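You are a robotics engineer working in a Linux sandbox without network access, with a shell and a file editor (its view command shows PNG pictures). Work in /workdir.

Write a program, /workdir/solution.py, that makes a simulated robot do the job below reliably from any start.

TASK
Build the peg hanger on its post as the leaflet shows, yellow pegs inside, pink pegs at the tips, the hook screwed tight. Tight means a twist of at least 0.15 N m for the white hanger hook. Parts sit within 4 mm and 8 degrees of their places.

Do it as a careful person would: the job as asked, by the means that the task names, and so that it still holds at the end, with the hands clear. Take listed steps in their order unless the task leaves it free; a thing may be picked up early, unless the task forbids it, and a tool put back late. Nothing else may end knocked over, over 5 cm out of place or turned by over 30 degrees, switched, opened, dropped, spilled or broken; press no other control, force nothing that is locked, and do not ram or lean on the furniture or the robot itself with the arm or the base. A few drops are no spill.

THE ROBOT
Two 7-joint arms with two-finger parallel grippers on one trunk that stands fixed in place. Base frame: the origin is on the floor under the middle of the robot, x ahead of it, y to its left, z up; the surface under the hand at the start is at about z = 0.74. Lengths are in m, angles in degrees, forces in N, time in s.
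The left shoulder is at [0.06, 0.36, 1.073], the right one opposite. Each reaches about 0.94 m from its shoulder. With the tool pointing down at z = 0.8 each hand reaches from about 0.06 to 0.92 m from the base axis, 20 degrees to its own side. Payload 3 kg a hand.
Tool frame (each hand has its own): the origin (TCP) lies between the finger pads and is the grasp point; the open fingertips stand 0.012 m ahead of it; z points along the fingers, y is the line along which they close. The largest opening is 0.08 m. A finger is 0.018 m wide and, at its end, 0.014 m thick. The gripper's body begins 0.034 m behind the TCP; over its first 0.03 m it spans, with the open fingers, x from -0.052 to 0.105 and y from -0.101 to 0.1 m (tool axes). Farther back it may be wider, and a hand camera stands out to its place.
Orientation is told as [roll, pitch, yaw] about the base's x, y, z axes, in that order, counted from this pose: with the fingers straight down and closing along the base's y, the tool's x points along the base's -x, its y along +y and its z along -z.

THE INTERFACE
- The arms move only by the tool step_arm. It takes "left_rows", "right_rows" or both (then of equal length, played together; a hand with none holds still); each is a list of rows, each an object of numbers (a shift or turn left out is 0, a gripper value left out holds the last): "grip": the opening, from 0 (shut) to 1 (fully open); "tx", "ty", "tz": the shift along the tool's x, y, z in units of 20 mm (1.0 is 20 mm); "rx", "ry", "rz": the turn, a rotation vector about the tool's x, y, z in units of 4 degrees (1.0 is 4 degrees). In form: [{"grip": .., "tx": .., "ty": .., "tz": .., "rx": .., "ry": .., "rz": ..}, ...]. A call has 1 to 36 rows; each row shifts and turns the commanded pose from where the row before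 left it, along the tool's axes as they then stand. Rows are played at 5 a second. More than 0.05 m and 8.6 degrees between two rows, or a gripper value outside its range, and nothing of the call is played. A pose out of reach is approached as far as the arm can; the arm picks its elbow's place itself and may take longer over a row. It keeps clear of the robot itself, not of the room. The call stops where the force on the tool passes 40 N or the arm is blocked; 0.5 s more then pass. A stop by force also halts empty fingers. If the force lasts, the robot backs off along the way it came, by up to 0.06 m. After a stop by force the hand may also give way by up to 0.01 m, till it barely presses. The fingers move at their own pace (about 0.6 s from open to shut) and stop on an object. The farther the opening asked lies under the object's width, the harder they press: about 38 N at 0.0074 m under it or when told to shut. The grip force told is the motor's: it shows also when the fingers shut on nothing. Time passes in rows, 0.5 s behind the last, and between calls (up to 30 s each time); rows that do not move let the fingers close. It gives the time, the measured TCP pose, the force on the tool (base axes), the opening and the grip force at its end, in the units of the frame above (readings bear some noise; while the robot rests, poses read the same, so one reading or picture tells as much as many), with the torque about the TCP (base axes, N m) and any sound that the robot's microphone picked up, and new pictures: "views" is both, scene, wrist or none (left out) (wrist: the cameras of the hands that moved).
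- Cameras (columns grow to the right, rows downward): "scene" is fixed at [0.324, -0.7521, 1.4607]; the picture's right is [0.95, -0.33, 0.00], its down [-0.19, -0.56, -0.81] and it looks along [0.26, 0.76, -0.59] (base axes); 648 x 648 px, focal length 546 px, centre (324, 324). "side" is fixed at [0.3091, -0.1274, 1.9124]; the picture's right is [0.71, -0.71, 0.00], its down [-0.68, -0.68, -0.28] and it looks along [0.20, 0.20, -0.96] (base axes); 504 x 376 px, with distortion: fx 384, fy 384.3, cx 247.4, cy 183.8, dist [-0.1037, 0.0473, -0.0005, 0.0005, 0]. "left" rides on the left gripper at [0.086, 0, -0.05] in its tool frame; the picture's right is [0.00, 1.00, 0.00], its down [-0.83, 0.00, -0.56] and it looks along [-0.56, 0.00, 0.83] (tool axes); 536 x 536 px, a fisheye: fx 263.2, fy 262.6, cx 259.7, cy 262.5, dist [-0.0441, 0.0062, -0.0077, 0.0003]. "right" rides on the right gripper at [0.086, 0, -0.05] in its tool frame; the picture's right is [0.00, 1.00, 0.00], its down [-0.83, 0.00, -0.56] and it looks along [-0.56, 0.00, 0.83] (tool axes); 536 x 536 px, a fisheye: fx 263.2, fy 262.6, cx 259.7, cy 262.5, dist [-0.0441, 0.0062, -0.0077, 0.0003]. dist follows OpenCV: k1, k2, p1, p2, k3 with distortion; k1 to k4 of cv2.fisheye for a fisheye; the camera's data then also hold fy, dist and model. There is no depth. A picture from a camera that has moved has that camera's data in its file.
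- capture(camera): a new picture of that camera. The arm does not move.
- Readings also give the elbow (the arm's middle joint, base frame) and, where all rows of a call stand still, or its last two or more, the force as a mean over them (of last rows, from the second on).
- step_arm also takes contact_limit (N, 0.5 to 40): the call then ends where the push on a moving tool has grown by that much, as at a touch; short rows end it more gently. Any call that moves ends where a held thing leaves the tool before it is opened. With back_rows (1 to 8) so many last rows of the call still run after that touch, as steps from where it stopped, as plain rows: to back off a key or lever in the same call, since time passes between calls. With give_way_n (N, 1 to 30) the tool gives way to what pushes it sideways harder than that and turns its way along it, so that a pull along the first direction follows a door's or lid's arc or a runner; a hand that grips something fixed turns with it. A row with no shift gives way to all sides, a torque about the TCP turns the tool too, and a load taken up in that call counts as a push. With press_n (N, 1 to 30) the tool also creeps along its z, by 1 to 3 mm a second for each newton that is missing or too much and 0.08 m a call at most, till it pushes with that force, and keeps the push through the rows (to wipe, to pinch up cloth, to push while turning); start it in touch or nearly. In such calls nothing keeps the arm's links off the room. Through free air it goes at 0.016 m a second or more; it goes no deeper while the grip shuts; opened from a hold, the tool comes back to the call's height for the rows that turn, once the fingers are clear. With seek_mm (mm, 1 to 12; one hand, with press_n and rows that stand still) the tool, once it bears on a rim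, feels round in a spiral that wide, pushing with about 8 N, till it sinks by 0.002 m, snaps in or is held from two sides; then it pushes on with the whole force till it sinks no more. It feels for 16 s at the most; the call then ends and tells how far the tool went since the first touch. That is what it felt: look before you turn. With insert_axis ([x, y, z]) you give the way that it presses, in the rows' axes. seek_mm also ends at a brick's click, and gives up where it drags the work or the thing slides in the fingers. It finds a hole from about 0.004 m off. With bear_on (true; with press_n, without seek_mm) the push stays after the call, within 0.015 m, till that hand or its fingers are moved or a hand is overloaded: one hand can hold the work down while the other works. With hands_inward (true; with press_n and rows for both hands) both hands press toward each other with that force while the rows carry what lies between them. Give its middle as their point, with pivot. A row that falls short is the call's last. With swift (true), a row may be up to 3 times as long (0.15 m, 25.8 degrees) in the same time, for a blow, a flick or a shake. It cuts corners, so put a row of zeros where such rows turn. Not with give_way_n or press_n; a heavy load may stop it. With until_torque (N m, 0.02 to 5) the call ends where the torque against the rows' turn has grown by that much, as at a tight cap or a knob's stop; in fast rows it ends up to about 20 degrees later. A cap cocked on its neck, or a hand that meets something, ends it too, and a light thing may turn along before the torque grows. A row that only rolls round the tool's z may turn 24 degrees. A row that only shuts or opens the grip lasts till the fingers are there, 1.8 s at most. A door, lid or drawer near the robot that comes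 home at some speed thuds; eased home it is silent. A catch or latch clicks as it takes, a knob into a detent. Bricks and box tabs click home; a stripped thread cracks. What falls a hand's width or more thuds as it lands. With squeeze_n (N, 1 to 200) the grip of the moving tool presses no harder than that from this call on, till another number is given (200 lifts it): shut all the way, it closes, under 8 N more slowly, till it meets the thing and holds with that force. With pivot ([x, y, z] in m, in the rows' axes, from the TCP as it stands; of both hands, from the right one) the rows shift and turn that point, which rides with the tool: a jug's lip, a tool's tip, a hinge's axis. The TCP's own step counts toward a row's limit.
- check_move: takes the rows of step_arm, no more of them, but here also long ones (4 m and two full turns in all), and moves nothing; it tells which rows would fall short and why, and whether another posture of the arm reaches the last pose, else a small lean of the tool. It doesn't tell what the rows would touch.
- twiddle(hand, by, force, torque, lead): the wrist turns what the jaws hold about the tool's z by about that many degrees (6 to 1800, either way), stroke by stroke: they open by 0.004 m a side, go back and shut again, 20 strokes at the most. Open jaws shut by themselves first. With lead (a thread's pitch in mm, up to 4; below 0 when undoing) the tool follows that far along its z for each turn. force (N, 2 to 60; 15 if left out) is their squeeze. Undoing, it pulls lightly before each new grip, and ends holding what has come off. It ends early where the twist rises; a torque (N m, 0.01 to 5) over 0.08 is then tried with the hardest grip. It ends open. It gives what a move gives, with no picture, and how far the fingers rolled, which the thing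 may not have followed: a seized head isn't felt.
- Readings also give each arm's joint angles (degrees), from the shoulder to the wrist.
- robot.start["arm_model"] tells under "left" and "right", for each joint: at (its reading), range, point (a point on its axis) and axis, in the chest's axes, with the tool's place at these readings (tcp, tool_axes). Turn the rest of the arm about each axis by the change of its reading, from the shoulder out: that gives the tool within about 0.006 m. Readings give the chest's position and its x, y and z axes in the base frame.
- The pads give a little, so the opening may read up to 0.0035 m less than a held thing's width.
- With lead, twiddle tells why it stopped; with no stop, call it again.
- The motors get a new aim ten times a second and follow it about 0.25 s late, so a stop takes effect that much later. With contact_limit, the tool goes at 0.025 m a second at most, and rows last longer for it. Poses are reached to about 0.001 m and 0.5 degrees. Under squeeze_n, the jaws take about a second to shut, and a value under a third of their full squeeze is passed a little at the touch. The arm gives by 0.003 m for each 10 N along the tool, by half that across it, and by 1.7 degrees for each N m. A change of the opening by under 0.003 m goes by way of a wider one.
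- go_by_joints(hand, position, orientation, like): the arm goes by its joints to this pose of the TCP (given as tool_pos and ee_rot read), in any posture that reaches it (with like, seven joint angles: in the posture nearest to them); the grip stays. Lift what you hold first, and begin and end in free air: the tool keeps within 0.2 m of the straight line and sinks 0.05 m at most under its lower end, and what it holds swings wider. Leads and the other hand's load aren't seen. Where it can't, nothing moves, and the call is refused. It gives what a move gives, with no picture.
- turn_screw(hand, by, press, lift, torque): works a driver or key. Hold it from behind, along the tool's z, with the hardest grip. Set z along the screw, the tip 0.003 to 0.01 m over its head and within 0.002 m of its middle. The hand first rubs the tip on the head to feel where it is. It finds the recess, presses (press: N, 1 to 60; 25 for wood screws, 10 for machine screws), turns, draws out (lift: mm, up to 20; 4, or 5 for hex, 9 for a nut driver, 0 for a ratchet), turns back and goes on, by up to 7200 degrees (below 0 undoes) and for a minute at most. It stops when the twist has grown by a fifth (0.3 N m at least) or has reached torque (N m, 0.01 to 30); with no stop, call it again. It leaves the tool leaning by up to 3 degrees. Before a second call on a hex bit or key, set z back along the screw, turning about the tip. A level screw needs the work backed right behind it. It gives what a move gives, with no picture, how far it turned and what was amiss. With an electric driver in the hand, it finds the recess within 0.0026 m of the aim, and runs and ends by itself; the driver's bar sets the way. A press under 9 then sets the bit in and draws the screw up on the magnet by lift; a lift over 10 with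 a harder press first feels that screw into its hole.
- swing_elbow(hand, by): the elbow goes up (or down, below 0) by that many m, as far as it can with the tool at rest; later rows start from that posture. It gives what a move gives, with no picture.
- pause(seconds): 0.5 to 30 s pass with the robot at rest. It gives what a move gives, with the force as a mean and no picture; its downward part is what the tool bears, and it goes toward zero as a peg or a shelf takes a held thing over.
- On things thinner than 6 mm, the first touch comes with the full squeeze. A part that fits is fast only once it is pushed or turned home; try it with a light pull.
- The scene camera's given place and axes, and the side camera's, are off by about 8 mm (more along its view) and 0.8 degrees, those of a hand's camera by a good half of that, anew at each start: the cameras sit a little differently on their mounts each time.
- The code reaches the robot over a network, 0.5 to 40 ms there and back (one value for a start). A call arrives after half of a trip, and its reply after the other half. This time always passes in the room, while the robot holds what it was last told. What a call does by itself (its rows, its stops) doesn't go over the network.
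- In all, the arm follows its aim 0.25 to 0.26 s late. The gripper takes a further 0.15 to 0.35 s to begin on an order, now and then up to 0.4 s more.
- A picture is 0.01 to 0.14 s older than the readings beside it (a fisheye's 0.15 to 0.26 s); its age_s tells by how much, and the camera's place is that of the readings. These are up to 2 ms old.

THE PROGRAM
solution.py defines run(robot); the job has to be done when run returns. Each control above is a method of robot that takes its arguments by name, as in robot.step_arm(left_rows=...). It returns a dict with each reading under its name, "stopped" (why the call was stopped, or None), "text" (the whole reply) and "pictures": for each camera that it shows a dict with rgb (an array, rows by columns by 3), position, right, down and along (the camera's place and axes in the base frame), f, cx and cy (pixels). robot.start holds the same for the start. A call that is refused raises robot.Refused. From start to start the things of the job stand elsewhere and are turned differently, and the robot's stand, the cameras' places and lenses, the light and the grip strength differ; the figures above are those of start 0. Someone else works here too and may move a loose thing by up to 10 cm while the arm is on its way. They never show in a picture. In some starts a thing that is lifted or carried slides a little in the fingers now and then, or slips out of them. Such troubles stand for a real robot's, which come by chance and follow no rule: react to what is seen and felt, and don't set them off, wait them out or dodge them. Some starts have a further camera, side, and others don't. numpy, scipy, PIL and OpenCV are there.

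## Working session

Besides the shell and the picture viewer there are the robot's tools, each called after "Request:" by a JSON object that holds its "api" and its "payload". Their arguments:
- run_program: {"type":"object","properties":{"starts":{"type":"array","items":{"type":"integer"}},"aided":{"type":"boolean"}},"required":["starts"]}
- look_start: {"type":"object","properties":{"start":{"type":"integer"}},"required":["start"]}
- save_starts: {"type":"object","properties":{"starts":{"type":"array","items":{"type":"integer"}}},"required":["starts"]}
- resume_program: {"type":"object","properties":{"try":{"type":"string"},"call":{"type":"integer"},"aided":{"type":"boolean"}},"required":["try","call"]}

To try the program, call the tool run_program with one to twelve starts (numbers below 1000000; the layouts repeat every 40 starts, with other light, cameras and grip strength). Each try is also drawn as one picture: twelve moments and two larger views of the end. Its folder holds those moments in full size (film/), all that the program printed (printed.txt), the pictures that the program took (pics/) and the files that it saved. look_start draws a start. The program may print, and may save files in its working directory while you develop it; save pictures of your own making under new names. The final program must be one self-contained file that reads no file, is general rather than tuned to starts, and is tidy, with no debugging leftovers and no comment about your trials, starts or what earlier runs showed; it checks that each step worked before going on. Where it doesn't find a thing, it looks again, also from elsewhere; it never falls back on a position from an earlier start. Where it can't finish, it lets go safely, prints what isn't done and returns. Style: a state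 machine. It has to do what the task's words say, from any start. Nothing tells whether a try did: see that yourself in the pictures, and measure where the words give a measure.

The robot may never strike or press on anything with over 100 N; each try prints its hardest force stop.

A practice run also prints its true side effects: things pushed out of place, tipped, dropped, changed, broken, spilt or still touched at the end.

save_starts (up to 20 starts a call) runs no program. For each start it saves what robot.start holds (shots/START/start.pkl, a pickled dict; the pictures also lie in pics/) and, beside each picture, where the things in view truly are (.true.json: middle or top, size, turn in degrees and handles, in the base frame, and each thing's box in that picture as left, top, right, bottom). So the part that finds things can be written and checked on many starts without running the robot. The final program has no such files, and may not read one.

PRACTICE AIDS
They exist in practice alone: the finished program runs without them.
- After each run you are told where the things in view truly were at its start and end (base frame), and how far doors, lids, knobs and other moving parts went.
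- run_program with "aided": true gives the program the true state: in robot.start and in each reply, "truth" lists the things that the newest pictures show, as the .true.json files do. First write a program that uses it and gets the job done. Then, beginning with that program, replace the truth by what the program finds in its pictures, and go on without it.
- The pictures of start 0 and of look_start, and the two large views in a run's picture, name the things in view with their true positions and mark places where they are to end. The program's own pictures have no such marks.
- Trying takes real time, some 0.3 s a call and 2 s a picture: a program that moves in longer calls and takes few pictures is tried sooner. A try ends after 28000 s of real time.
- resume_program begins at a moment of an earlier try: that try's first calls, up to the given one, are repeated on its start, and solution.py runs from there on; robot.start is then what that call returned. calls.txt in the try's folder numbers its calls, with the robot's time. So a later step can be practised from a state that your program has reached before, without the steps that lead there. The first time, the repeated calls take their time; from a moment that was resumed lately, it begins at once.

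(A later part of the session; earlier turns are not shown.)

```bash
cd /workdir && cat dev/simall.sh dev/ev.sh dev/build.py dev/harness.py dev/t20.py dev/t21.py; nproc
```

```text
export OMP_NUM_THREADS=1 OPENBLAS_NUM_THREADS=1
cd /workdir/dev
python sim.py 0 1 2 3 4 5 6 7 8 9 > s1.txt 2>&1 &
python sim.py 10 11 12 13 14 15 16 17 18 19 > s2.txt 2>&1; wait; cat s1.txt s2.txt
# events of a run: bash dev/ev.sh runs/NNN_*
for d in "$@"; do echo "== $d"; grep -E "SETBACK|\] drag|towed|heard: (thud|crack)|found (pink|yellow)" $d/log.txt | cut -c1-130; done
import glob,sys,re,base64,zlib
def source(dev=True):
    t=''.join(open(f).read() for f in sorted(glob.glob('/workdir/src/*.py')))
    if not dev: t=''.join(l for l in t.splitlines(True) if not l.rstrip().endswith('#DEV'))
    return t
if __name__=='__main__':
    # final | dev [extra.py] [state.pkl]
    if sys.argv[1]=='final': t=source(False)
    else:
        t=source(True)+open('/workdir/dev/harness.py').read()
        for a in sys.argv[1:]:
            if a.endswith('.pkl'):
                n=int(re.search(r'state_(\d+)',a).group(1))
                t+=f'\n_DATA={base64.b64encode(zlib.compress(open(a,"rb").read()))!r}\ndef resumed(robot): return restore(robot,_DATA,{n})\ndef run(robot):\n    job,name=resumed(robot) if robot.start["time_s"]>1 else (Job(robot),"survey")\n    job.run(getattr(job,name))\n'
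        for a in sys.argv[1:]:
            if a.endswith('.py'): t+=open(a).read()
    open('/workdir/solution.py','w').write(t); compile(t,'solution.py','exec'); print(len(t.splitlines()),'lines')


# ================= DEV HARNESS =================
import pickle, time as _time, os as _os, traceback as _tb
_LOG = []
_N = {"calls": 0, "views": 0}
_RIG = [None]
def say(T): return f'{(spot(T)*1000).round(1)} {Rotation.from_matrix(T[:3,:3]).as_euler("ZYX",degrees=True).round(1)}'
def log(*a):
    t = _RIG[0].readings["time_s"] if _RIG[0] else 0
    with open("log.txt", "a") as f: print(f"[{t:6.1f} c{_N['calls']} v{_N['views']}]", *a, file=f)
_call = Rig.call
def _call2(self, control, **k):
    _RIG[0] = self
    r = _call(self, control, **k); _N["calls"] += 1
    if r: log("  STOPPED", str(r)[:200])
    for l in self.readings["text"].split("\n"):
        if "sound" in l.lower() or "heard" in l.lower(): log("  SOUND", l[:200])
    return r
Rig.call = _call2
_vinit = View.__init__
def _vinit2(self, picture, hand):
    _vinit(self, picture, hand); _N["views"] += 1; _N["calls"] += 1; self.number = _N["views"]
    d = {k: v for k, v in picture.items() if k != "rgb"}
    d.update(png=cv2.imencode(".png", picture["rgb"])[1], tool=hand.pose, width=hand.width, side=hand.side, mount=hand.mount, wood=hand.wood)
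    pickle.dump(d, open(f"view_{_N['views']:03d}.pkl", "wb"))
View.__init__ = _vinit2

import io as _io, base64 as _b64, zlib as _zlib
def _shapes(): return {s.name: s for s in (POST, HUB, ARM, HOOK, RACK, LEAFLET, *PEGS.values())}
_CLASSES = lambda: {k: v for k, v in globals().items() if isinstance(v, type) and v.__module__ == Job.__module__}
class _P(pickle.Pickler):
    def persistent_id(self, o):
        if isinstance(o, Shape) and _shapes().get(o.name) is o: return ("shape", o.name)
        if isinstance(o, Rig): return ("rig", "")
        if isinstance(o, View): return ("view", "")
        if o is EYE: return ("eye", "")
        if isinstance(o, type) and _CLASSES().get(o.__name__) is o: return ("class", o.__name__)
def checkpoint(job, state):
    log("STATE", state.__name__, _time.strftime("%H:%M:%S"))
    f = _io.BytesIO(); _P(f).dump((job, state.__name__)); open(f"state_{_N['calls']:04d}_{state.__name__}.pkl", "wb").write(f.getvalue())
def restore(robot, data, calls):
    rig = Rig(robot); _RIG[0] = rig; _N["calls"] = calls
    class U(pickle.Unpickler):
        def persistent_load(self, p): return {"shape": _shapes().get(p[1]), "rig": rig, "view": None, "eye": EYE, "class": _CLASSES().get(p[1])}[p[0]]
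    job, name = U(_io.BytesIO(_zlib.decompress(_b64.b64decode(data)))).load()
    job.views = []
    for o, d in ((job, dict(places=[], towed=False, uncalibrated=[], setbacks=0, progress=0)), (job.bench, dict(ghosts=[])), (job.planner, dict(shunned=[]))):
        for k, v in d.items(): o.__dict__.setdefault(k, v)
    return job, name
# stray pegs at random places: can the planner bring them home?
from sim import *
def finished(k,rng):
    b,hands=make(k)
    for sh in (HUB,ARM,HOOK):
        for p in b.loose(sh):
            s=b.vacant(b.seats[sh])[0];p.pose=s.pose@shift(z=-.0095*(sh is HOOK));b.put(p,s)
    n=rng.integers(0,12)
    for i in range(n):
        sh=b.next_shape();p=b.loose(sh)[0];S=b.vacant(b.seats[sh]);s=S[rng.integers(len(S))];p.pose=s.pose;b.put(p,s)
    return b,hands
def trial(seed):
    rng=np.random.default_rng(seed);k=seed%20;b,hands=finished(k,rng);sh=b.next_shape();p=b.loose(sh)[0];b.put(p,None)
    while True:
        u=rng.random();c=spot(b.rack.pose)*(1-u)+spot(b.post.pose)*u+rng.normal(0,.08,3)
        rest=sh.rests[rng.integers(len(sh.rests))]
        p.pose=shift(*c[:2],TABLE)@turn(z=rng.random()*360)@shift(*-carried(rest,sh.middle)[:2])@rest
        if b.space(p).box_gaps(sh.boxes(),p.pose)[0].min()>.004 and norm(p.middle-b.post.middle)>.085 and abs(carried(inverse(b.rack.pose),p.middle)[:2]/[.092,.075]).max()>1: break
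    pl=Planner(b,hands);out=[f'{seed} r{pl.distance(p)*1e3:.0f} {(p.middle[:2]*1e3).round()} {"flat" if abs(p.pose[2,1])>.5 else "edge"}'];t=time.time()
    for n in range(8):
        m=pl.next_move(sh)
        if not m: out.append('STUCK');break
        h=m.hand
        for o in hands:
            if o is not h and o.active: o.travel(b.space(),PARKS[o.side],.03)
            o.active=o is h
        def go(T,op):
            try: h.travel(b.space(h.load),T,op)
            except Setback as e: out.append('!'+str(e)[:10]);h.play(h.line(h.aim,T))
        if isinstance(m,Drag):
            out.append(f'drag{(m.step*1e3).round()}');pl.shunned.append(m.tool);p.pose=shift(*m.step*.6)@p.pose;continue
        tool=p.pose@m.grasp.tool;go(raised(tool,.045),m.grasp.width+SPARE_OPENING);h.play(h.line(h.aim,tool));h.play(h.line(h.aim,raised(tool,.012)));h.load,h.hold=p,inverse(m.grasp.tool)
        G=m.goal@m.grasp.tool;go(raised(G,m.seat.depth+.018),m.grasp.width);h.load=None;dr=min(m.grasp.drop,m.seat.depth);h.play(h.line(h.aim,raised(G,dr)));h.play(h.line(h.aim,raised(G,dr+.045)))
        out.append(f'{h.side[0]}/{lean_of(m.grasp.tool@DOWN):.0f}>'+('table' if m.seat.parent is None else m.seat.parent.shape.name))
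        p.pose=m.goal
        if m.seat.parent is not None: break
    print(*out,f'{time.time()-t:.0f}s',hands[0].rig.robot.report(b.walls[1]),flush=True)
if __name__=="__main__":
    for s in range(int(sys.argv[1]),int(sys.argv[2])): trial(s)
import t20,sim,lib
from t20 import *
_s=FakeRobot.step_arm;_g=FakeRobot.go_by_joints
def show(s,tag,h):
    k=s.k[h];T=k.fk(k.q)[0];print('   ',tag,h[0],(spot(T)*1e3).round(),'z',T[:3,2].round(1),'elb',(k.elbow()*1e3).round(),'sw',round(k.swivel()),k.q.round())
def s2(s,**a):
    r=_s(s,**a);h=list(a)[0].split('_')[0];show(s,f'{len(a[h+"_rows"])} rows',h);return r
def g2(s,hand,**a):
    r=_g(s,hand,**a);show(s,'swing',hand);return r
FakeRobot.step_arm=s2;FakeRobot.go_by_joints=g2
for s in map(int,sys.argv[1:]): trial(s)
2
```

```bash
cd /workdir && cat dev/sim.py dev/lib.py; cat dev/x_a.py; cat dev/x_b.py
```

```text
from ik import *
import sys,os
L=pickle.load(open('/workdir/dev/layouts.pkl','rb'))
SH={'hub':HUB,'arm':ARM,'hook':HOOK}
class FakeRobot:
    class Refused(Exception): pass
    def __init__(s,start):
        s.start=s.r=dict(start);s.k={h:Kin(start,h) for h in('left','right')};s.aim={h:s.k[h].fk(s.k[h].q)[0] for h in s.k};s.stat={h:[] for h in s.k};s.n=0;s.sw=0;s.dev=0
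    def read(s):
        for h,k in s.k.items():
            T=k.fk(k.q)[0];s.r[h+'_tool_pos']=spot(T);s.r[h+'_ee_rot']=Rotation.from_matrix((T@DOWN)[:3,:3]).as_euler('xyz',degrees=True);s.r[h+'_joint angles']=k.q.copy()
        s.r['stopped']=None;s.n+=1;return s.r
    def note(s,h): k=s.k[h];s.stat[h].append([k.elbow()[1],abs(k.swivel()),abs(k.q[0]),np.delete(np.minimum(k.q-k.rng[:,0],k.rng[:,1]-k.q),3).min(),apart(k.fk(k.q)[0],s.aim[h])[0]])
    def step_arm(s,**a):
        for h in s.k:
            for r in a.get(h+'_rows',()):
                v=np.array([r.get(x,0) for x in ROW_KEYS]);A=s.aim[h];s.aim[h]=A@shift(*v[:3]*.02)@turn(*v[3:]*4)
                s.k[h].goto(A@shift(*v[:3]*.01)@turn(*v[3:]*2));s.k[h].goto(s.aim[h]);s.note(h)
                if 'grip' in r: s.r[h+'_gripper_width']=max(.01,r['grip']*.08)
        return s.read()
    def go_by_joints(s,hand,position,orientation,like):
        k=s.k[hand];q0=k.q;k.q=np.array(like);k.goto(s.aim[hand]);s.sw+=1;s.dev=max(s.dev,apart(k.fk((q0+k.q)/2)[0],s.aim[hand])[0]);s.note(hand);return s.read()
    def report(s,wall):
        o=''
        for h,v in s.stat.items():
            v=np.array(v or [[0]*5]);o+=f' |{h[0]}'+(f' wall {(wall-v[:,0].max())*1e3:.0f}' if h=='left' else '')+f' sw {v[:,1].max():.0f} q1 {v[:,2].max():.0f} marg {v[:,3].min():.0f} err {v[:,4].max()*1e3:.0f}'
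        return o+f' | swings {s.sw} dev {s.dev*1e3:.0f} calls {s.n}'
def make(k,L=L):
    s=pickle.load(open(f'/workdir/shots/{k%20}/start.pkl','rb'));rig=Rig(FakeRobot(s))
    hands=[Hand(rig,h) for h in('left','right')];b=Bench();b.walls=L[k]['walls'];b.leaflets=[Part(LEAFLET,P) for P in L[k]['leaflets']]
    for n,P in L[k]['parts']:
        if n=='post': b.set_post(P)
        elif n=='rack': b.set_rack(P if abs(yaw_of(P))<90 else P@turn(z=180))
        else: b.parts.append(Part(SH[n],P))
    for h,c in zip(b.holes,'YPYYPPYYPPPY'): b.parts.append(Part(PEGS['yellow' if c=='Y' else 'pink'],h.pose,h))
    return b,hands
def sim(k,L=L,routes=True):
    b,hands=make(k,L);pl=Planner(b,hands);out=[];t=time.time();paths={h.side:[('start',[h.aim])] for h in hands}
    towed=False
    for n in range(40):
        sh=b.next_shape()
        if sh is None: break
        if sh in PEGS.values() and not towed:
            m=pl.tow()
            if m:
                towed=True;step=spot(m.goal)-spot(m.part.pose);b.move(b.rack,shift(*step)@b.rack.pose);out.append(f'TOW{m.hand.side[0]}{(step*1000).round()}({m.cost:.0f})');continue
        m=pl.next_move(sh)
        if isinstance(m,Drag):
            d=m
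            if d:
                out.append(f'DRAG{d.hand.side[0]}{(d.part.middle*1000).round()}{(d.step*1000).round()}/{lean_of(d.tool@DOWN):.0f}');pl.shunned.append(d.tool)
                if routes:
                    h=d.hand
                    for o in hands:
                        if o is not h and o.active: o.travel(b.space(),PARKS[o.side],.03)
                        o.active=o is h
                    try: h.travel(b.space(),raised(d.tool,HOVER),0.0)
                    except Setback as e: out.append('!'+str(e))
                    for T in (d.tool,shift(*d.step)@d.tool,raised(shift(*d.step)@d.tool,HOVER)): h.play(h.line(h.aim,T))
                d.part.pose=shift(*d.step*.85)@d.part.pose;continue
        if not m: out.append('STUCK '+sh.name+str([(p.middle*1000).round() for p in b.loose(sh)][:3]));break
        h=m.hand;tool=m.part.pose@m.grasp.tool;final=m.seat in b.seats[m.part.shape];dr=min(m.grasp.drop,m.seat.depth);note=''
        def go(h,T,op,tag):
            try: h.travel(b.space(h.load),T,op);r=''
            except Setback as e:
                r='!'+tag+str(e)[:6];pickle.dump((h.aim,T,op,h.side,h.hold,h.load and h.load.shape.name,[(p.shape.name,p.pose) for p in b.things(h.load)],b.walls),open(f'/tmp/fail{k}.pkl','wb'));h.play(h.line(h.aim,T))
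            return r
        def put(T): h.play(h.line(h.aim,T))
        for o in hands:
            if o is not h and o.active and routes: note+=go(o,PARKS[o.side],.03,'p')
            o.active=o is h
        if routes:
            note+=go(h,raised(tool,.045),m.grasp.width+SPARE_OPENING,'a');put(tool)
            put(raised(tool,(m.part.seat.depth if m.part.seat else 0)+.015));h.load,h.hold=m.part,inverse(m.grasp.tool)
            note+=go(h,raised(m.goal@m.grasp.tool,m.seat.depth+.022),m.grasp.width,'c');h.load=None;put(raised(m.goal@m.grasp.tool,dr));put(raised(m.goal@m.grasp.tool,.045+dr))
        m.part.pose=m.goal@shift(z=-.0095*(sh is HOOK and final));b.put(m.part,m.seat if m.seat.parent else None)
        tilt=round(lean_of(m.grasp.tool@DOWN))
        out.append(('' if final else 'RELAY:')+h.side[0].upper()+m.part.shape.name[0]+(f'/{tilt}' if tilt else '')+('w' if m.grasp.width>.02 or m.grasp.width<.007 else '')+(f'({m.cost:.0f})' if m.cost>5 else '')+note)
    print(k,' '.join(out),f'{time.time()-t:.0f}s','\n    ',hands[0].rig.robot.report(b.walls[1]),flush=True)
if __name__=='__main__':
    for k in map(int,sys.argv[1:]): sim(k)
import sys,pickle,glob,json,time,types
sys.path.insert(0,'/workdir/dev')
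import build
for _f in sorted(glob.glob('/workdir/src/*.py')): exec(compile(open(_f).read(),_f,'exec'))
def rpy_pose(p,rpy):
    T=shift(*p);T[:3,:3]=Rotation.from_euler('xyz',rpy,degrees=True).as_matrix();return T@DOWN
def fake(pic,read,h,mount=None,wood=None):
    hand=types.SimpleNamespace(pose=rpy_pose(read[h+'_tool_pos'],read[h+'_ee_rot']),width=read[h+'_gripper_width'],mount=MOUNT if mount is None else mount,wood=wood,side=h)
    return View(pic,hand)
def start_views(k):
    s=pickle.load(open(f'/workdir/shots/{k}/start.pkl','rb'))
    return {h:fake(s['pictures'][h],s,h) for h in('left','right')}
def truth(k):
    out={}
    for f in glob.glob(f'/workdir/shots/{k}/pics/*.true.json'):
        for t in json.load(open(f))['things']: out[(t['name'],tuple(t['centre']))]=t
    return list(out.values())
def true_part(t):
    T=shift(*t['centre'])@turn(z=t['yaw']);n=t['name']
    if 'hub' in n: return Part(HUB,T@shift(z=-.025))
    if 'arm' in n: return Part(ARM,T@shift(-.0558,0,-.01))
    return Part(PEGS[n.split()[0]],T@shift(z=.0245))
def old_views(run):
    p=pickle.load(open('/workdir/dev/p0.pkl','rb'));out=[]
    for f in sorted(glob.glob(run+'/shot_*.pkl')):
        d=pickle.load(open(f,'rb'));h=d['cam']
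        v=fake(d,d['read'],h,nudged(MOUNT,[p[h[0]+k] for k in 'xyzabc']));v.name=d['name'];out.append(v)
    return out
def overlay(view,shape,pose,size=440,pad=14,others=(),text=''):
    eye=carried(inverse(pose),spot(view.camera));P,T=shape.outline(eye);W=carried(pose,P)
    ok=~shape.hides(P,eye,-.15*MM)&view.shows(W)
    for o in others: ok&=~o.hides(W,spot(view.camera),0.)
    allp=view.project(W);uv=allp[ok];b=uv if len(uv) else allp
    c=(b.min(0)+b.max(0))/2;r=(b.max(0)-b.min(0)).max()/2+pad;k=size/2/r
    A=np.array([[-k,0,size/2+k*c[0]],[0,-k,size/2+k*c[1]]]);im=cv2.warpAffine(view.image[:,:,::-1].astype(np.uint8),A,(size,size),flags=cv2.INTER_CUBIC)
    for q in uv: cv2.circle(im,tuple(int(v) for v in (A[:,:2]@q+A[:,2])*16),18,(0,0,255) if shape.colour!='pink' else (0,255,0),-1,cv2.LINE_AA,4)
    cv2.putText(im,text,(4,16),0,.5,(0,0,0),3);cv2.putText(im,text,(4,16),0,.5,(0,255,0),1)
    return im
def grid(ims,n,f='/workdir/dev/a.png'):
    ims=list(ims)
    while len(ims)%n: ims.append(0*ims[0])
    cv2.imwrite(f,np.vstack([np.hstack(ims[i:i+n]) for i in range(0,len(ims),n)]))
def say(T): return f'{(spot(T)*1000).round(1)} {Rotation.from_matrix(T[:3,:3]).as_euler("ZYX",degrees=True).round(1)}'
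def load_view(f,mount=None):
    d=pickle.load(open(f,'rb'));d['rgb']=cv2.imdecode(d['png'],1)
    hand=types.SimpleNamespace(pose=d['tool'],width=d['width'],mount=d['mount'] if mount is None else mount,wood=d['wood'],side=d['side'])
    return View(d,hand)
def run_views(run): return [load_view(f) for f in sorted(glob.glob(run+'/view_*.pkl'))]
def plot(x,ys,ylim,title='',size=(220,200),marks=()):
    im=np.full((size[1],size[0],3),255,np.uint8);X=lambda v:(v-x[0])/(x[-1]-x[0])*size[0];Y=lambda v:(ylim[1]-v)/(ylim[1]-ylim[0])*size[1]
    cv2.line(im,(0,int(Y(0))),(size[0],int(Y(0))),(200,200,200));cv2.rectangle(im,(0,0),(size[0]-1,size[1]-1),(150,150,150))
    for m in marks: cv2.line(im,(int(X(m)),0),(int(X(m)),size[1]),(0,200,0))
    for y,c in zip(ys,((0,0,0),(0,0,255),(255,0,0),(0,160,0))):
        ok=np.isfinite(y);cv2.polylines(im,[np.int32(np.c_[X(np.asarray(x)),Y(np.asarray(y))][ok]*16)],False,c,1,cv2.LINE_AA,4)
    cv2.putText(im,title,(3,14),0,.45,(0,0,0),1);return im

LOG=[]
def log(*a): LOG.append(a)
def load_state(f):
    import io
    shapes={s.name:s for s in (POST,HUB,ARM,HOOK,RACK,LEAFLET,*PEGS.values())}
    class U(pickle.Unpickler):
        def persistent_load(self,p): return {'shape':shapes.get(p[1]),'rig':None,'view':None,'eye':EYE,'class':globals().get(p[1])}[p[0]]
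    return U(open(f,'rb')).load()[0]
def state_at(run,call):
    return load_state(max(f for f in glob.glob(run+'/state_*.pkl') if int(f.split('state_')[1][:4])<=call))
def checkpoint(*a): pass

def insert(self):
    _, hand, part, _, seat, _ = self.move
    seat=min(self.bench.seats[part.shape],key=lambda s:s.pose[0,3]+.1*s.pose[1,3]);first_=1
    pink=[s for s in self.bench.seats[PEGS['pink']] if s.parent is seat.parent][0]
    def mean(n=1.5):
        self.rig.call('pause',seconds=n);return hand.reading('mean force')
    for s,off in ((pink,2.5),(pink,-1.6),(pink,0),(seat,2.5),(seat,0)):
        self.move=self.move._replace(seat=s,goal=min(s.poses(part.shape),key=lambda p:apart(p,self.move.goal)[1]))
        if first_: self.move=self.move._replace(goal=min(s.poses(part.shape),key=lambda p:abs(hand.wrist(p@inverse(hand.hold))[1])));first_=0
        self.travel(raised(self.move.goal@inverse(hand.hold),s.depth+.018))
        T=self.sight();foot=carried(hand.hold,part.shape.foot);e=s.depth/MM
        T=shift(*s.pose[:3,1]*off*MM)@T
        hand.slide(T,foot,[e+8],4);hand.settle(raised(T,(e+2.5)*MM),foot)
        m0=mean();log('off',off,'tare',m0,mean(.5),mean(.5))
        r=hand.slide(T,foot,[e-5],3);log('  in',r,(mean()-m0).round(2))
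        v=hand.look();checkpoint(self,self.insert)
        log('  arm',say(s.parent.pose),*[ (say(P),round(m,2)) for P,m in [fit(ARM,s.parent.pose,[v],sp,FINE,self.bench.around(s.parent)) for sp in ((.2,.5,.2,.1,.1,.5),(1,1,2,1,3,1))]])
        if off==0: hand.slide(T,foot,[e-15,e-25,e-35,e-45,3],3);hand.slide(T,foot,[10,20,30,40,50,60],3)
        hand.go(raised(T,s.depth+.018),stride=.004)
    hand.go(raised(hand.aim,.06));a=hand.aim
    far=shift(.35)@a
    hand.play(hand.line(a,far));log('far',say(hand.pose),say(far))
    hand.play(hand.line(hand.aim,a));log('back',say(hand.pose),say(a))
Job.insert=insert

def run(robot):
    rig=Rig(robot)
    def show(tag):
        r=rig.readings
        log(tag,r['left_ee_rot'][2],r['left_tool_pos'][2],r['left_ft_torque'],r['left_gripper_width'],[k for k in r if 'mean' in k or 'sound' in k])
    show('start')
    for k in range(34):
        rig.call('step_arm',left_rows=[{'rz':.375}]);show(k)
        if abs(rig.readings['left_ft_torque'][2])>1.2: break
    rig.call('pause',seconds=.5);show('p');log(rig.readings['text'][:700])
    for k in range(6):
        rig.call('step_arm',left_rows=[{'rz':-.5}]);show(k)
```

```bash
cd /workdir && timeout 570 bash dev/simall.sh | cut -c1-230
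```

```text
0 Rh/10 La La/10 La La La La Rh/10 Ly Ry Ly Ly Ly Ly Lp Lp/5 Lp Lp Lp Rp 31s 
      |l wall 132 sw 27 q1 50 marg 24 err 0 |r sw 30 q1 41 marg 37 err 0 | swings 4 dev 13 calls 141
1 Lh RELAY:La/10w RELAY:La/10w La La La La RELAY:La/20w(5) La La Rh/30w(9) Ly/5 Ry/5 Ly Ly Ly Ly Lp/10 Lp/10 Rp Lp Lp Lp 39s 
      |l wall 213 sw 32 q1 50 marg 25 err 0 |r sw 26 q1 45 marg 25 err 0 | swings 2 dev 13 calls 152
2 Rh La La La La La RELAY:Law La Rh/30(6) Ly/10 RELAY:Ry Ly/10 Ry/5 Ry Ry Ry Lp/5 Rp/15 Lp/20 Rp Rp Rp 35s 
      |l wall 127 sw 36 q1 57 marg 25 err 0 |r sw 14 q1 57 marg 32 err 0 | swings 6 dev 7 calls 158
3 RELAY:La/10w Rh Ra/20 Ra Ra La La La Rh/20 TOWl[-27. -17.   0.](-1) Ry Ly Ry Ly Ly Ly/30 Rp/15 Lp Lp Lp Lp Lpw 45s 
      |l wall 141 sw 28 q1 54 marg 22 err 0 |r sw 21 q1 83 marg 35 err 0 | swings 13 dev 14 calls 164
4 Lh La/30(7) RELAY:La/20w(6) La La La La La Rh/40(7) Ly/5 Ly RELAY:Ry Ly Ry Ry Ry Rp/30w(8) Lp/5 Lp/10 Rp Rp Rp 39s 
      |l wall 158 sw 33 q1 39 marg 25 err 0 |r sw 27 q1 76 marg 27 err 0 | swings 9 dev 12 calls 162
5 Rh/30w(8) La La La La La RELAY:La/20w(8) La Rh TOWl[  1. -38.   0.](0) Ry/10 Ly Ry Ly/10 Ry Ry/5 Rp/5 Lp/5 Lp Rp Rp/5 Rp/5 40s 
      |l wall 130 sw 29 q1 79 marg 29 err 0 |r sw 35 q1 78 marg 25 err 0 | swings 9 dev 13 calls 155
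6 Lh RELAY:Ra/20w(6) La La La La La RELAY:La/20w(6) La Rh/20 Ry Ly Ry Ly Ly Ly Rp/15 Lp/5 Lp Lp Lp Rp 48s 
      |l wall 115 sw 29 q1 70 marg 31 err 0 |r sw 23 q1 77 marg 21 err 0 | swings 11 dev 9 calls 170
7 Rh La Ra Ra La La RELAY:La/10(5) La/10 Rh/10 Ly/10 Ly Ry Ly/5 Ry Ry Rp/30(5) Lp/15 Rp Lp Lp Rp 32s 
      |l wall 159 sw 30 q1 47 marg 27 err 0 |r sw 27 q1 70 marg 22 err 0 | swings 8 dev 14 calls 162
8 Rh RELAY:La/30w(11) La/20(6) La La La La La Rh/30 Ly Ry Ly Ly Ly Ry Lp/10 Lp Lp Lp Rp Rp 40s 
      |l wall 124 sw 22 q1 60 marg 16 err 0 |r sw 16 q1 72 marg 36 err 0 | swings 8 dev 7 calls 158
9 Lh La La La La La La/10 Rh/10 Ly Ry Ly Ly/5 Ly/10 Ry Lp/5 Lp Lp Lp Rp Rp 32s 
      |l wall 214 sw 30 q1 43 marg 17 err 0 |r sw 25 q1 84 marg 37 err 0 | swings 8 dev 12 calls 142
10 Lh La La La La La DRAGl[906. 354. 750.][-37. -15.]/15 RELAY:La/30(8) La Rh Ry/10 Ly Ly/20 Ry Ry Ry Rp/15 Lp Lp/10 Rp Rp Rp 38s 
      |l wall 131 sw 30 q1 43 marg 25 err 0 |r sw 26 q1 31 marg 35 err 0 | swings 7 dev 10 calls 150
11 Lh/20 La/20(6) La La La La RELAY:La/20w(6) La Rh/10 Ly/10 Ry Ly Ly/5 Ly/10 Ly Lp/15(6) Lp/15 Rp Lp Lp Rp 37s 
      |l wall 127 sw 34 q1 61 marg 23 err 0 |r sw 18 q1 48 marg 38 err 0 | swings 2 dev 6 calls 139
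12 Rh/40(7) Ra/10 La La La La La Rh/10 Ly Ry Ly Ly Ly Ly Lp/5 Lp Lp Lp Lp Lp 31s 
      |l wall 203 sw 28 q1 36 marg 29 err 0 |r sw 21 q1 58 marg 22 err 0 | swings 3 dev 4 calls 132
13 DRAGl[803.  88. 750.][15. 37.]/15 RELAY:La/10w Lh RELAY:La/20w(5) La La La La La La Rh/30(5) Ly/5 RELAY:Ry Ly Ly/15 Ry Ry Ry Rp/30w(8) Lp/30w(7) Lp/20 Rp Rp Rp 45s 
      |l wall 187 sw 28 q1 62 marg 26 err 0 |r sw 35 q1 37 marg 26 err 0 | swings 10 dev 12 calls 180
14 DRAGr[ 657. -111.  750.][-27. -65.]/0 Rh La La Ra/20 Ra La La Rh TOWl[-32. -21.   0.](-1) Ry/10 Ly Ry Ly Ly Ly Rp/15 Lp Lp Lp Lp Lp/15 42s 
      |l wall 132 sw 26 q1 49 marg 36 err 0 |r sw 28 q1 83 marg 36 err 0 | swings 8 dev 14 calls 154
15 Rh/10 Ra RELAY:La/10w La La La La La/10 Rh/10 Ly/10(6) RELAY:Ry Ly/5 Ly/20 Ry Ry Ry Lp/10(6) Rp/30(6) Lp/5 Rp Rp Rp 39s 
      |l wall 130 sw 34 q1 43 marg 28 err 0 |r sw 24 q1 44 marg 31 err 0 | swings 8 dev 14 calls 168
16 Rh/20 RELAY:Law(6) La La La La La/10 La/10 Rh/10 Ly Ry Ly Ly/5 Ry Ry Lp/5 Lp Lp Lp/5 Rp Rp 38s 
      |l wall 183 sw 29 q1 34 marg 33 err 0 |r sw 30 q1 55 marg 34 err 0 | swings 6 dev 7 calls 152
17 Lh La La La La La La/20 Rh/30 Ly Ry Ly Ly Ly Ly/10 Lp Lp/5 Lp Lp Rp Rp 32s 
      |l wall 219 sw 29 q1 40 marg 28 err 0 |r sw 18 q1 61 marg 38 err 0 | swings 2 dev 6 calls 135
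18 Rh RELAY:Ra/10w(6) La/10 Ra Ra Ra La La Rh Ry/10 Ly Ry Ly/10 Ry Ry Rp/15 Lp Lp Lp Lp/10 Rp 34s 
      |l wall 116 sw 31 q1 40 marg 35 err 0 |r sw 24 q1 63 marg 33 err 0 | swings 14 dev 12 calls 168
19 Lh Ra/40(9) Ra La La La La Rh/30w(8) Ly/5 RELAY:Ry Ly Ly/30(6) Ry Ry Ry Rp/30w(10) Lp/5(5) Lp/20 Rp Rp Rp 34s 
      |l wall 164 sw 28 q1 38 marg 12 err 0 |r sw 31 q1 87 marg 21 err 0 | swings 11 dev 12 calls 168
```

```bash
cd /workdir && python dev/build.py dev
```

```text
2198 lines
```

Request:
{"api": "run_program", "payload": {"starts": [1,8,11,15,18,19,13,42]}}

```text
start 1: the program ran to its end; ended at 1006 s after 728 calls; force stops 0; side effects: none; picture: runs/024_start1/film.png
truly, at the start (base frame, m): white hanger hub middle [0.573, 0.123, 0.765], turned -154.0 degrees; blue hanger arm middle [0.851, 0.208, 0.75], turned -88.0 degrees; yellow hanger peg middle [0.505, -0.023, 0.778], turned -104.0 degrees; pink hanger peg middle [0.492, -0.072, 0.778], turned -104.0 degrees; blue hanger arm middle [0.558, 0.412, 0.75], turned 42.0 degrees; yellow hanger peg middle [0.524, -0.132, 0.778], turned -104.0 degrees; pink hanger peg middle [0.549, -0.035, 0.778], turned -104.0 degrees; blue hanger arm middle [0.69, 0.237, 0.75], turned 3.0 degrees; yellow hanger peg middle [0.48, -0.12, 0.778], turned -104.0 degrees; pink hanger peg middle [0.537, -0.083, 0.778], turned -104.0 degrees; blue hanger arm middle [0.479, 0.277, 0.75], turned 118.0 degrees; yellow hanger peg middle [0.581, -0.095, 0.778], turned -104.0 degrees; pink hanger peg middle [0.594, -0.046, 0.778], turned -104.0 degrees; blue hanger arm middle [0.754, 0.405, 0.75], turned -64.0 degrees; yellow hanger peg middle [0.569, -0.143, 0.778], turned -104.0 degrees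; pink hanger peg middle [0.614, -0.155, 0.778], turned -104.0 degrees
truly, at the end (base frame, m): white hanger hub middle [0.71, 0.15, 0.843], turned -150.0 degrees; blue hanger arm middle [0.631, 0.196, 0.846], turned 150.0 degrees; yellow hanger peg middle [0.71, 0.054, 0.822], turned -92.0 degrees; pink hanger peg middle [0.711, 0.293, 0.822], turned -91.0 degrees; blue hanger arm middle [0.789, 0.104, 0.846], turned -30.0 degrees; yellow hanger peg middle [0.711, 0.246, 0.822], turned -89.0 degrees; pink hanger peg middle [0.835, 0.222, 0.822], turned -150.0 degrees; blue hanger arm middle [0.789, 0.196, 0.846], turned 31.0 degrees; yellow hanger peg middle [0.628, 0.199, 0.822], turned -30.0 degrees; pink hanger peg middle [0.586, 0.079, 0.822], turned -150.0 degrees; blue hanger arm middle [0.711, 0.241, 0.846], turned 90.0 degrees; yellow hanger peg middle [0.793, 0.198, 0.822], turned -149.0 degrees; pink hanger peg middle [0.835, 0.078, 0.822], turned 149.0 degrees; blue hanger arm middle [0.631, 0.105, 0.846], turned -150.0 degrees; yellow hanger peg middle [0.627, 0.102, 0.822], turned 29.0 degrees; pink hanger peg middle [0.587, 0.223, 0.822], turned -32.0 degrees
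The hanger is built.

start 8: the program ran to its end; ended at 1007 s after 702 calls; force stops 0; side effects: none; picture: runs/024_start8/film.png
truly, at the start (base frame, m): white hanger hub middle [0.732, -0.198, 0.765], turned -7.0 degrees; blue hanger arm middle [0.512, 0.269, 0.75], turned 122.0 degrees; yellow hanger peg middle [0.495, -0.117, 0.778], turned -122.0 degrees; pink hanger peg middle [0.468, -0.159, 0.778], turned -122.0 degrees; blue hanger arm middle [0.73, 0.364, 0.75], turned 98.0 degrees; yellow hanger peg middle [0.48, -0.226, 0.778], turned -122.0 degrees; pink hanger peg middle [0.534, -0.142, 0.778], turned -122.0 degrees; blue hanger arm middle [0.684, 0.232, 0.75], turned 167.0 degrees; yellow hanger peg middle [0.441, -0.202, 0.778], turned -122.0 degrees; pink hanger peg middle [0.507, -0.184, 0.778], turned -122.0 degrees; blue hanger arm middle [0.524, 0.02, 0.75], turned 133.0 degrees; yellow hanger peg middle [0.546, -0.209, 0.778], turned -122.0 degrees; pink hanger peg middle [0.572, -0.167, 0.778], turned -122.0 degrees; blue hanger arm middle [0.756, 0.141, 0.75], turned -33.0 degrees; yellow hanger peg middle [0.519, -0.251, 0.778], turned -122.0 degrees; pink hanger peg middle [0.558, -0.276, 0.778], turned -122.0 degrees
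truly, at the end (base frame, m): white hanger hub middle [0.66, 0.1, 0.843], turned 30.0 degrees; blue hanger arm middle [0.581, 0.146, 0.846], turned 150.0 degrees; yellow hanger peg middle [0.659, 0.005, 0.822], turned -91.0 degrees; pink hanger peg middle [0.784, 0.174, 0.822], turned -149.0 degrees; blue hanger arm middle [0.581, 0.054, 0.846], turned -149.0 degrees; yellow hanger peg middle [0.66, 0.196, 0.822], turned -90.0 degrees; pink hanger peg middle [0.785, 0.029, 0.822], turned 149.0 degrees; blue hanger arm middle [0.66, 0.191, 0.846], turned 90.0 degrees; yellow hanger peg middle [0.742, 0.149, 0.822], turned -149.0 degrees; pink hanger peg middle [0.66, 0.244, 0.822], turned -90.0 degrees; blue hanger arm middle [0.739, 0.147, 0.846], turned 31.0 degrees; yellow hanger peg middle [0.743, 0.053, 0.822], turned 150.0 degrees; pink hanger peg middle [0.659, -0.044, 0.822], turned -90.0 degrees; blue hanger arm middle [0.659, 0.009, 0.846], turned -90.0 degrees; yellow hanger peg middle [0.577, 0.148, 0.822], turned -29.0 degrees; pink hanger peg middle [0.535, 0.027, 0.822], turned -151.0 degrees
The hanger is built.

start 11: the program ran to its end; ended at 1036 s after 722 calls; force stops 0; side effects: none; picture: runs/024_start11/film.png
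truly, at the start (base frame, m): white hanger hub middle [0.791, -0.011, 0.765], turned -17.0 degrees; blue hanger arm middle [0.783, 0.376, 0.75], turned 93.0 degrees; yellow hanger peg middle [0.492, -0.129, 0.778], turned -71.0 degrees; pink hanger peg middle [0.509, -0.177, 0.778], turned -71.0 degrees; blue hanger arm middle [0.534, 0.344, 0.75], turned 168.0 degrees; yellow hanger peg middle [0.569, -0.209, 0.778], turned -71.0 degrees; pink hanger peg middle [0.536, -0.114, 0.778], turned -71.0 degrees; blue hanger arm middle [0.547, 0.265, 0.75], turned 13.0 degrees; yellow hanger peg middle [0.525, -0.224, 0.778], turned -71.0 degrees; pink hanger peg middle [0.552, -0.162, 0.778], turned -71.0 degrees; blue hanger arm middle [0.76, 0.231, 0.75], turned -167.0 degrees; yellow hanger peg middle [0.596, -0.147, 0.778], turned -71.0 degrees; pink hanger peg middle [0.579, -0.099, 0.778], turned -71.0 degrees; blue hanger arm middle [0.596, 0.122, 0.75], turned 65.0 degrees; yellow hanger peg middle [0.612, -0.194, 0.778], turned -71.0 degrees; pink hanger peg middle [0.656, -0.179, 0.778], turned -71.0 degrees
truly, at the end (base frame, m): white hanger hub middle [0.71, 0.1, 0.843], turned -151.0 degrees; blue hanger arm middle [0.709, 0.009, 0.846], turned -91.0 degrees; yellow hanger peg middle [0.792, 0.052, 0.822], turned 150.0 degrees; pink hanger peg middle [0.585, 0.172, 0.822], turned -29.0 degrees; blue hanger arm middle [0.711, 0.192, 0.846], turned 89.0 degrees; yellow hanger peg middle [0.626, 0.053, 0.822], turned 30.0 degrees; pink hanger peg middle [0.835, 0.172, 0.822], turned -149.0 degrees; blue hanger arm middle [0.631, 0.146, 0.846], turned 150.0 degrees; yellow hanger peg middle [0.793, 0.147, 0.822], turned -150.0 degrees; pink hanger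 peg middle [0.585, 0.03, 0.822], turned 31.0 degrees; blue hanger arm middle [0.789, 0.146, 0.846], turned 30.0 degrees; yellow hanger peg middle [0.709, 0.005, 0.822], turned -91.0 degrees; pink hanger peg middle [0.834, 0.028, 0.822], turned 150.0 degrees; blue hanger arm middle [0.63, 0.055, 0.846], turned -150.0 degrees; yellow hanger peg middle [0.627, 0.148, 0.822], turned -30.0 degrees; pink hanger peg middle [0.712, 0.245, 0.823], turned -90.0 degrees
Setback: the arm slipped out.
Setback: the arm is not where it was.
The hanger is built.

start 15: the program ran to its end; ended at 1097 s after 744 calls; force stops 0; side effects: none; picture: runs/024_start15/film.png
truly, at the start (base frame, m): white hanger hub middle [0.845, -0.202, 0.765], turned -102.0 degrees; blue hanger arm middle [0.492, 0.303, 0.75], turned 146.0 degrees; yellow hanger peg middle [0.548, -0.189, 0.778], turned -93.0 degrees; pink hanger peg middle [0.546, -0.239, 0.778], turned -93.0 degrees; blue hanger arm middle [0.543, 0.141, 0.75], turned 101.0 degrees; yellow hanger peg middle [0.589, -0.291, 0.778], turned -93.0 degrees; pink hanger peg middle [0.594, -0.191, 0.778], turned -93.0 degrees; blue hanger arm middle [0.642, -0.038, 0.75], turned -59.0 degrees; yellow hanger peg middle [0.543, -0.289, 0.778], turned -93.0 degrees; pink hanger peg middle [0.592, -0.241, 0.778], turned -93.0 degrees; blue hanger arm middle [0.811, 0.116, 0.75], turned -80.0 degrees; yellow hanger peg middle [0.638, -0.243, 0.778], turned -93.0 degrees; pink hanger peg middle [0.64, -0.193, 0.778], turned -93.0 degrees; blue hanger arm middle [0.641, 0.359, 0.75], turned 8.0 degrees; yellow hanger peg middle [0.635, -0.293, 0.778], turned -93.0 degrees; pink hanger peg middle [0.681, -0.295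, 0.778], turned -93.0 degrees
truly, at the end (base frame, m): white hanger hub middle [0.71, 0.05, 0.843], turned -90.0 degrees; blue hanger arm middle [0.79, 0.004, 0.846], turned -30.0 degrees; yellow hanger peg middle [0.794, 0.002, 0.822], turned 151.0 degrees; pink hanger peg middle [0.71, 0.193, 0.822], turned -89.0 degrees; blue hanger arm middle [0.71, 0.141, 0.846], turned 90.0 degrees; yellow hanger peg middle [0.709, -0.046, 0.822], turned -90.0 degrees; pink hanger peg middle [0.833, 0.124, 0.822], turned -148.0 degrees; blue hanger arm middle [0.63, 0.004, 0.846], turned -150.0 degrees; yellow hanger peg middle [0.71, 0.145, 0.822], turned -91.0 degrees; pink hanger peg middle [0.584, 0.119, 0.822], turned 152.0 degrees; blue hanger arm middle [0.63, 0.094, 0.846], turned 151.0 degrees; yellow hanger peg middle [0.626, 0.002, 0.822], turned -149.0 degrees; pink hanger peg middle [0.835, -0.022, 0.822], turned -29.0 degrees; blue hanger arm middle [0.709, -0.042, 0.846], turned -90.0 degrees; yellow hanger peg middle [0.626, 0.096, 0.822], turned 151.0 degrees; pink hanger peg middle [0.709, -0.095, 0.822], turned -90.0 degrees
The hanger is built.

start 18: the program ran to its end; ended at 1184 s after 798 calls; force stops 0; side effects: none; picture: runs/024_start18/film.png
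truly, at the start (base frame, m): white hanger hub middle [0.798, -0.198, 0.765], turned -94.0 degrees; blue hanger arm middle [0.631, 0.188, 0.75], turned -150.0 degrees; yellow hanger peg middle [0.435, -0.221, 0.778], turned -76.0 degrees; pink hanger peg middle [0.448, -0.27, 0.778], turned -76.0 degrees; blue hanger arm middle [0.72, 0.312, 0.75], turned -155.0 degrees; yellow hanger peg middle [0.505, -0.307, 0.778], turned -76.0 degrees; pink hanger peg middle [0.48, -0.21, 0.778], turned -76.0 degrees; blue hanger arm middle [0.685, -0.116, 0.75], turned -97.0 degrees; yellow hanger peg middle [0.46, -0.318, 0.778], turned -76.0 degrees; pink hanger peg middle [0.492, -0.258, 0.778], turned -76.0 degrees; blue hanger arm middle [0.443, 0.167, 0.75], turned -11.0 degrees; yellow hanger peg middle [0.537, -0.247, 0.778], turned -76.0 degrees; pink hanger peg middle [0.524, -0.198, 0.778], turned -76.0 degrees; blue hanger arm middle [0.773, -0.01, 0.75], turned 115.0 degrees; yellow hanger peg middle [0.549, -0.295, 0.778], turned -76.0 degrees; pink hanger peg middle [0.594, -0.284, 0.778], turned -76.0 degrees
truly, at the end (base frame, m): white hanger hub middle [0.66, 0.05, 0.843], turned -90.0 degrees; blue hanger arm middle [0.739, 0.095, 0.846], turned 30.0 degrees; yellow hanger peg middle [0.743, 0.002, 0.822], turned 150.0 degrees; pink hanger peg middle [0.536, -0.023, 0.822], turned 31.0 degrees; blue hanger arm middle [0.66, 0.141, 0.846], turned 90.0 degrees; yellow hanger peg middle [0.577, 0.097, 0.822], turned 149.0 degrees; pink hanger peg middle [0.785, 0.121, 0.822], turned -150.0 degrees; blue hanger arm middle [0.66, -0.042, 0.846], turned -90.0 degrees; yellow hanger peg middle [0.66, 0.146, 0.822], turned -91.0 degrees; pink hanger peg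 middle [0.66, -0.094, 0.822], turned -90.0 degrees; blue hanger arm middle [0.58, 0.095, 0.846], turned 150.0 degrees; yellow hanger peg middle [0.742, 0.097, 0.822], turned -149.0 degrees; pink hanger peg middle [0.784, -0.022, 0.822], turned -31.0 degrees; blue hanger arm middle [0.581, 0.003, 0.846], turned -149.0 degrees; yellow hanger peg middle [0.577, 0.001, 0.822], turned -150.0 degrees; pink hanger peg middle [0.535, 0.121, 0.822], turned -31.0 degrees
Setback: the arm is not where it was.
The hanger is built.

start 19: the program ran to its end; ended at 1017 s after 704 calls; force stops 0; side effects: none; picture: runs/024_start19/film.png
truly, at the start (base frame, m): white hanger hub middle [0.605, -0.04, 0.765], turned 57.0 degrees; blue hanger arm middle [0.562, 0.201, 0.75], turned -12.0 degrees; yellow hanger peg middle [0.6, -0.181, 0.778], turned -81.0 degrees; pink hanger peg middle [0.608, -0.231, 0.778], turned -81.0 degrees; blue hanger arm middle [0.573, 0.402, 0.75], turned -83.0 degrees; yellow hanger peg middle [0.661, -0.273, 0.778], turned -81.0 degrees; pink hanger peg middle [0.646, -0.174, 0.778], turned -81.0 degrees; blue hanger arm middle [0.49, 0.322, 0.75], turned -83.0 degrees; yellow hanger peg middle [0.615, -0.28, 0.778], turned -81.0 degrees; pink hanger peg middle [0.653, -0.224, 0.778], turned -81.0 degrees; blue hanger arm middle [0.739, 0.461, 0.75], turned -24.0 degrees; yellow hanger peg middle [0.699, -0.217, 0.778], turned -81.0 degrees; pink hanger peg middle [0.691, -0.168, 0.778], turned -81.0 degrees; blue hanger arm middle [0.794, 0.014, 0.75], turned -99.0 degrees; yellow hanger peg middle [0.706, -0.266, 0.778], turned -81.0 degrees; pink hanger peg middle [0.752, -0.26, 0.778], turned -81.0 degrees
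truly, at the end (base frame, m): white hanger hub middle [0.71, 0.1, 0.843], turned 90.0 degrees; blue hanger arm middle [0.631, 0.054, 0.846], turned -150.0 degrees; yellow hanger peg middle [0.793, 0.052, 0.822], turned 148.0 degrees; pink hanger peg middle [0.709, 0.244, 0.822], turned -90.0 degrees; blue hanger arm middle [0.631, 0.146, 0.846], turned 149.0 degrees; yellow hanger peg middle [0.627, 0.052, 0.822], turned -149.0 degrees; pink hanger peg middle [0.587, 0.173, 0.822], turned -31.0 degrees; blue hanger arm middle [0.709, 0.191, 0.846], turned 91.0 degrees; yellow hanger peg middle [0.709, 0.195, 0.822], turned -89.0 degrees; pink hanger peg middle [0.835, 0.171, 0.822], turned -152.0 degrees; blue hanger arm middle [0.789, 0.054, 0.846], turned -30.0 degrees; yellow hanger peg middle [0.628, 0.149, 0.822], turned 150.0 degrees; pink hanger peg middle [0.586, 0.028, 0.822], turned 31.0 degrees; blue hanger arm middle [0.71, 0.008, 0.846], turned -90.0 degrees; yellow hanger peg middle [0.71, 0.003, 0.822], turned -90.0 degrees; pink hanger peg middle [0.751, -0.26, 0.778], turned -81.0 degrees
There is no way to bring a pink peg.
Not done: 1 x pink peg not placed

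start 13: the program ran to its end; ended at 1202 s after 842 calls; force stops 0; side effects: none; picture: runs/024_start13/film.png
truly, at the start (base frame, m): white hanger hub middle [0.495, 0.016, 0.765], turned 23.0 degrees; blue hanger arm middle [0.5, 0.182, 0.75], turned -96.0 degrees; yellow hanger peg middle [0.622, -0.155, 0.778], turned -100.0 degrees; pink hanger peg middle [0.613, -0.205, 0.778], turned -100.0 degrees; blue hanger arm middle [0.673, 0.287, 0.75], turned -127.0 degrees; yellow hanger peg middle [0.65, -0.262, 0.778], turned -100.0 degrees; pink hanger peg middle [0.667, -0.163, 0.778], turned -100.0 degrees; blue hanger arm middle [0.711, 0.198, 0.75], turned 7.0 degrees; yellow hanger peg middle [0.604, -0.254, 0.778], turned -100.0 degrees; pink hanger peg middle [0.658, -0.213, 0.778], turned -100.0 degrees; blue hanger arm middle [0.803, 0.088, 0.75], turned -105.0 degrees; yellow hanger peg middle [0.704, -0.221, 0.778], turned -100.0 degrees; pink hanger peg middle [0.713, -0.172, 0.778], turned -100.0 degrees; blue hanger arm middle [0.741, 0.487, 0.75], turned 73.0 degrees; yellow hanger peg middle [0.695, -0.27, 0.778], turned -100.0 degrees; pink hanger peg middle [0.74, -0.278, 0.778], turned -100.0 degrees
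truly, at the end (base frame, m): white hanger hub middle [0.71, 0.1, 0.843], turned 30.0 degrees; blue hanger arm middle [0.71, 0.009, 0.846], turned -90.0 degrees; yellow hanger peg middle [0.793, 0.052, 0.822], turned 151.0 degrees; pink hanger peg middle [0.834, 0.174, 0.822], turned -149.0 degrees; blue hanger arm middle [0.71, 0.192, 0.846], turned 90.0 degrees; yellow hanger peg middle [0.627, 0.052, 0.822], turned -149.0 degrees; pink hanger peg middle [0.835, 0.029, 0.822], turned -31.0 degrees; blue hanger arm middle [0.631, 0.054, 0.846], turned -149.0 degrees; yellow hanger peg middle [0.71, 0.196, 0.822], turned -90.0 degrees; pink hanger peg middle [0.71, 0.244, 0.822], turned -90.0 degrees; blue hanger arm middle [0.63, 0.145, 0.846], turned 151.0 degrees; yellow hanger peg middle [0.626, 0.147, 0.822], turned 151.0 degrees; pink hanger peg middle [0.586, 0.028, 0.822], turned -150.0 degrees; blue hanger arm middle [0.789, 0.054, 0.846], turned -30.0 degrees; yellow hanger peg middle [0.711, 0.005, 0.822], turned -91.0 degrees; pink hanger peg middle [0.584, 0.17, 0.822], turned 150.0 degrees
Setback: the hook slipped out.
The hanger is built.

start 42: the program ran to its end; ended at 1028 s after 743 calls; force stops 0; side effects: none; picture: runs/024_start42/film.png
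truly, at the start (base frame, m): white hanger hub middle [0.685, -0.089, 0.765], turned -7.0 degrees; blue hanger arm middle [0.732, 0.286, 0.75], turned 30.0 degrees; yellow hanger peg middle [0.557, -0.236, 0.778], turned -90.0 degrees; pink hanger peg middle [0.557, -0.286, 0.778], turned -90.0 degrees; blue hanger arm middle [0.596, 0.399, 0.75], turned 10.0 degrees; yellow hanger peg middle [0.603, -0.336, 0.778], turned -90.0 degrees; pink hanger peg middle [0.603, -0.236, 0.778], turned -90.0 degrees; blue hanger arm middle [0.857, 0.409, 0.75], turned 9.0 degrees; yellow hanger peg middle [0.557, -0.336, 0.778], turned -90.0 degrees; pink hanger peg middle [0.603, -0.286, 0.778], turned -90.0 degrees; blue hanger arm middle [0.562, -0.062, 0.75], turned 106.0 degrees; yellow hanger peg middle [0.649, -0.285, 0.778], turned -90.0 degrees; pink hanger peg middle [0.649, -0.235, 0.778], turned -90.0 degrees; blue hanger arm middle [0.498, 0.081, 0.75], turned 170.0 degrees; yellow hanger peg middle [0.649, -0.335, 0.778], turned -90.0 degrees; pink hanger peg middle [0.695, -0.335, 0.778], turned -90.0 degrees
truly, at the end (base frame, m): white hanger hub middle [0.66, 0.05, 0.843], turned 30.0 degrees; blue hanger arm middle [0.66, 0.142, 0.846], turned 91.0 degrees; yellow hanger peg middle [0.743, 0.098, 0.822], turned -150.0 degrees; pink hanger peg middle [0.659, 0.194, 0.822], turned -89.0 degrees; blue hanger arm middle [0.581, 0.004, 0.846], turned -150.0 degrees; yellow hanger peg middle [0.577, 0.002, 0.822], turned -150.0 degrees; pink hanger peg middle [0.784, 0.123, 0.822], turned 31.0 degrees; blue hanger arm middle [0.659, -0.041, 0.846], turned -90.0 degrees; yellow hanger peg middle [0.659, -0.045, 0.822], turned -89.0 degrees; pink hanger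 peg middle [0.536, -0.022, 0.822], turned 29.0 degrees; blue hanger arm middle [0.739, 0.004, 0.846], turned -30.0 degrees; yellow hanger peg middle [0.659, 0.145, 0.822], turned -90.0 degrees; pink hanger peg middle [0.785, -0.022, 0.822], turned -31.0 degrees; blue hanger arm middle [0.581, 0.096, 0.846], turned 150.0 degrees; yellow hanger peg middle [0.578, 0.098, 0.822], turned 150.0 degrees; pink hanger peg middle [0.659, -0.094, 0.822], turned -90.0 degrees
The hanger is built.
```

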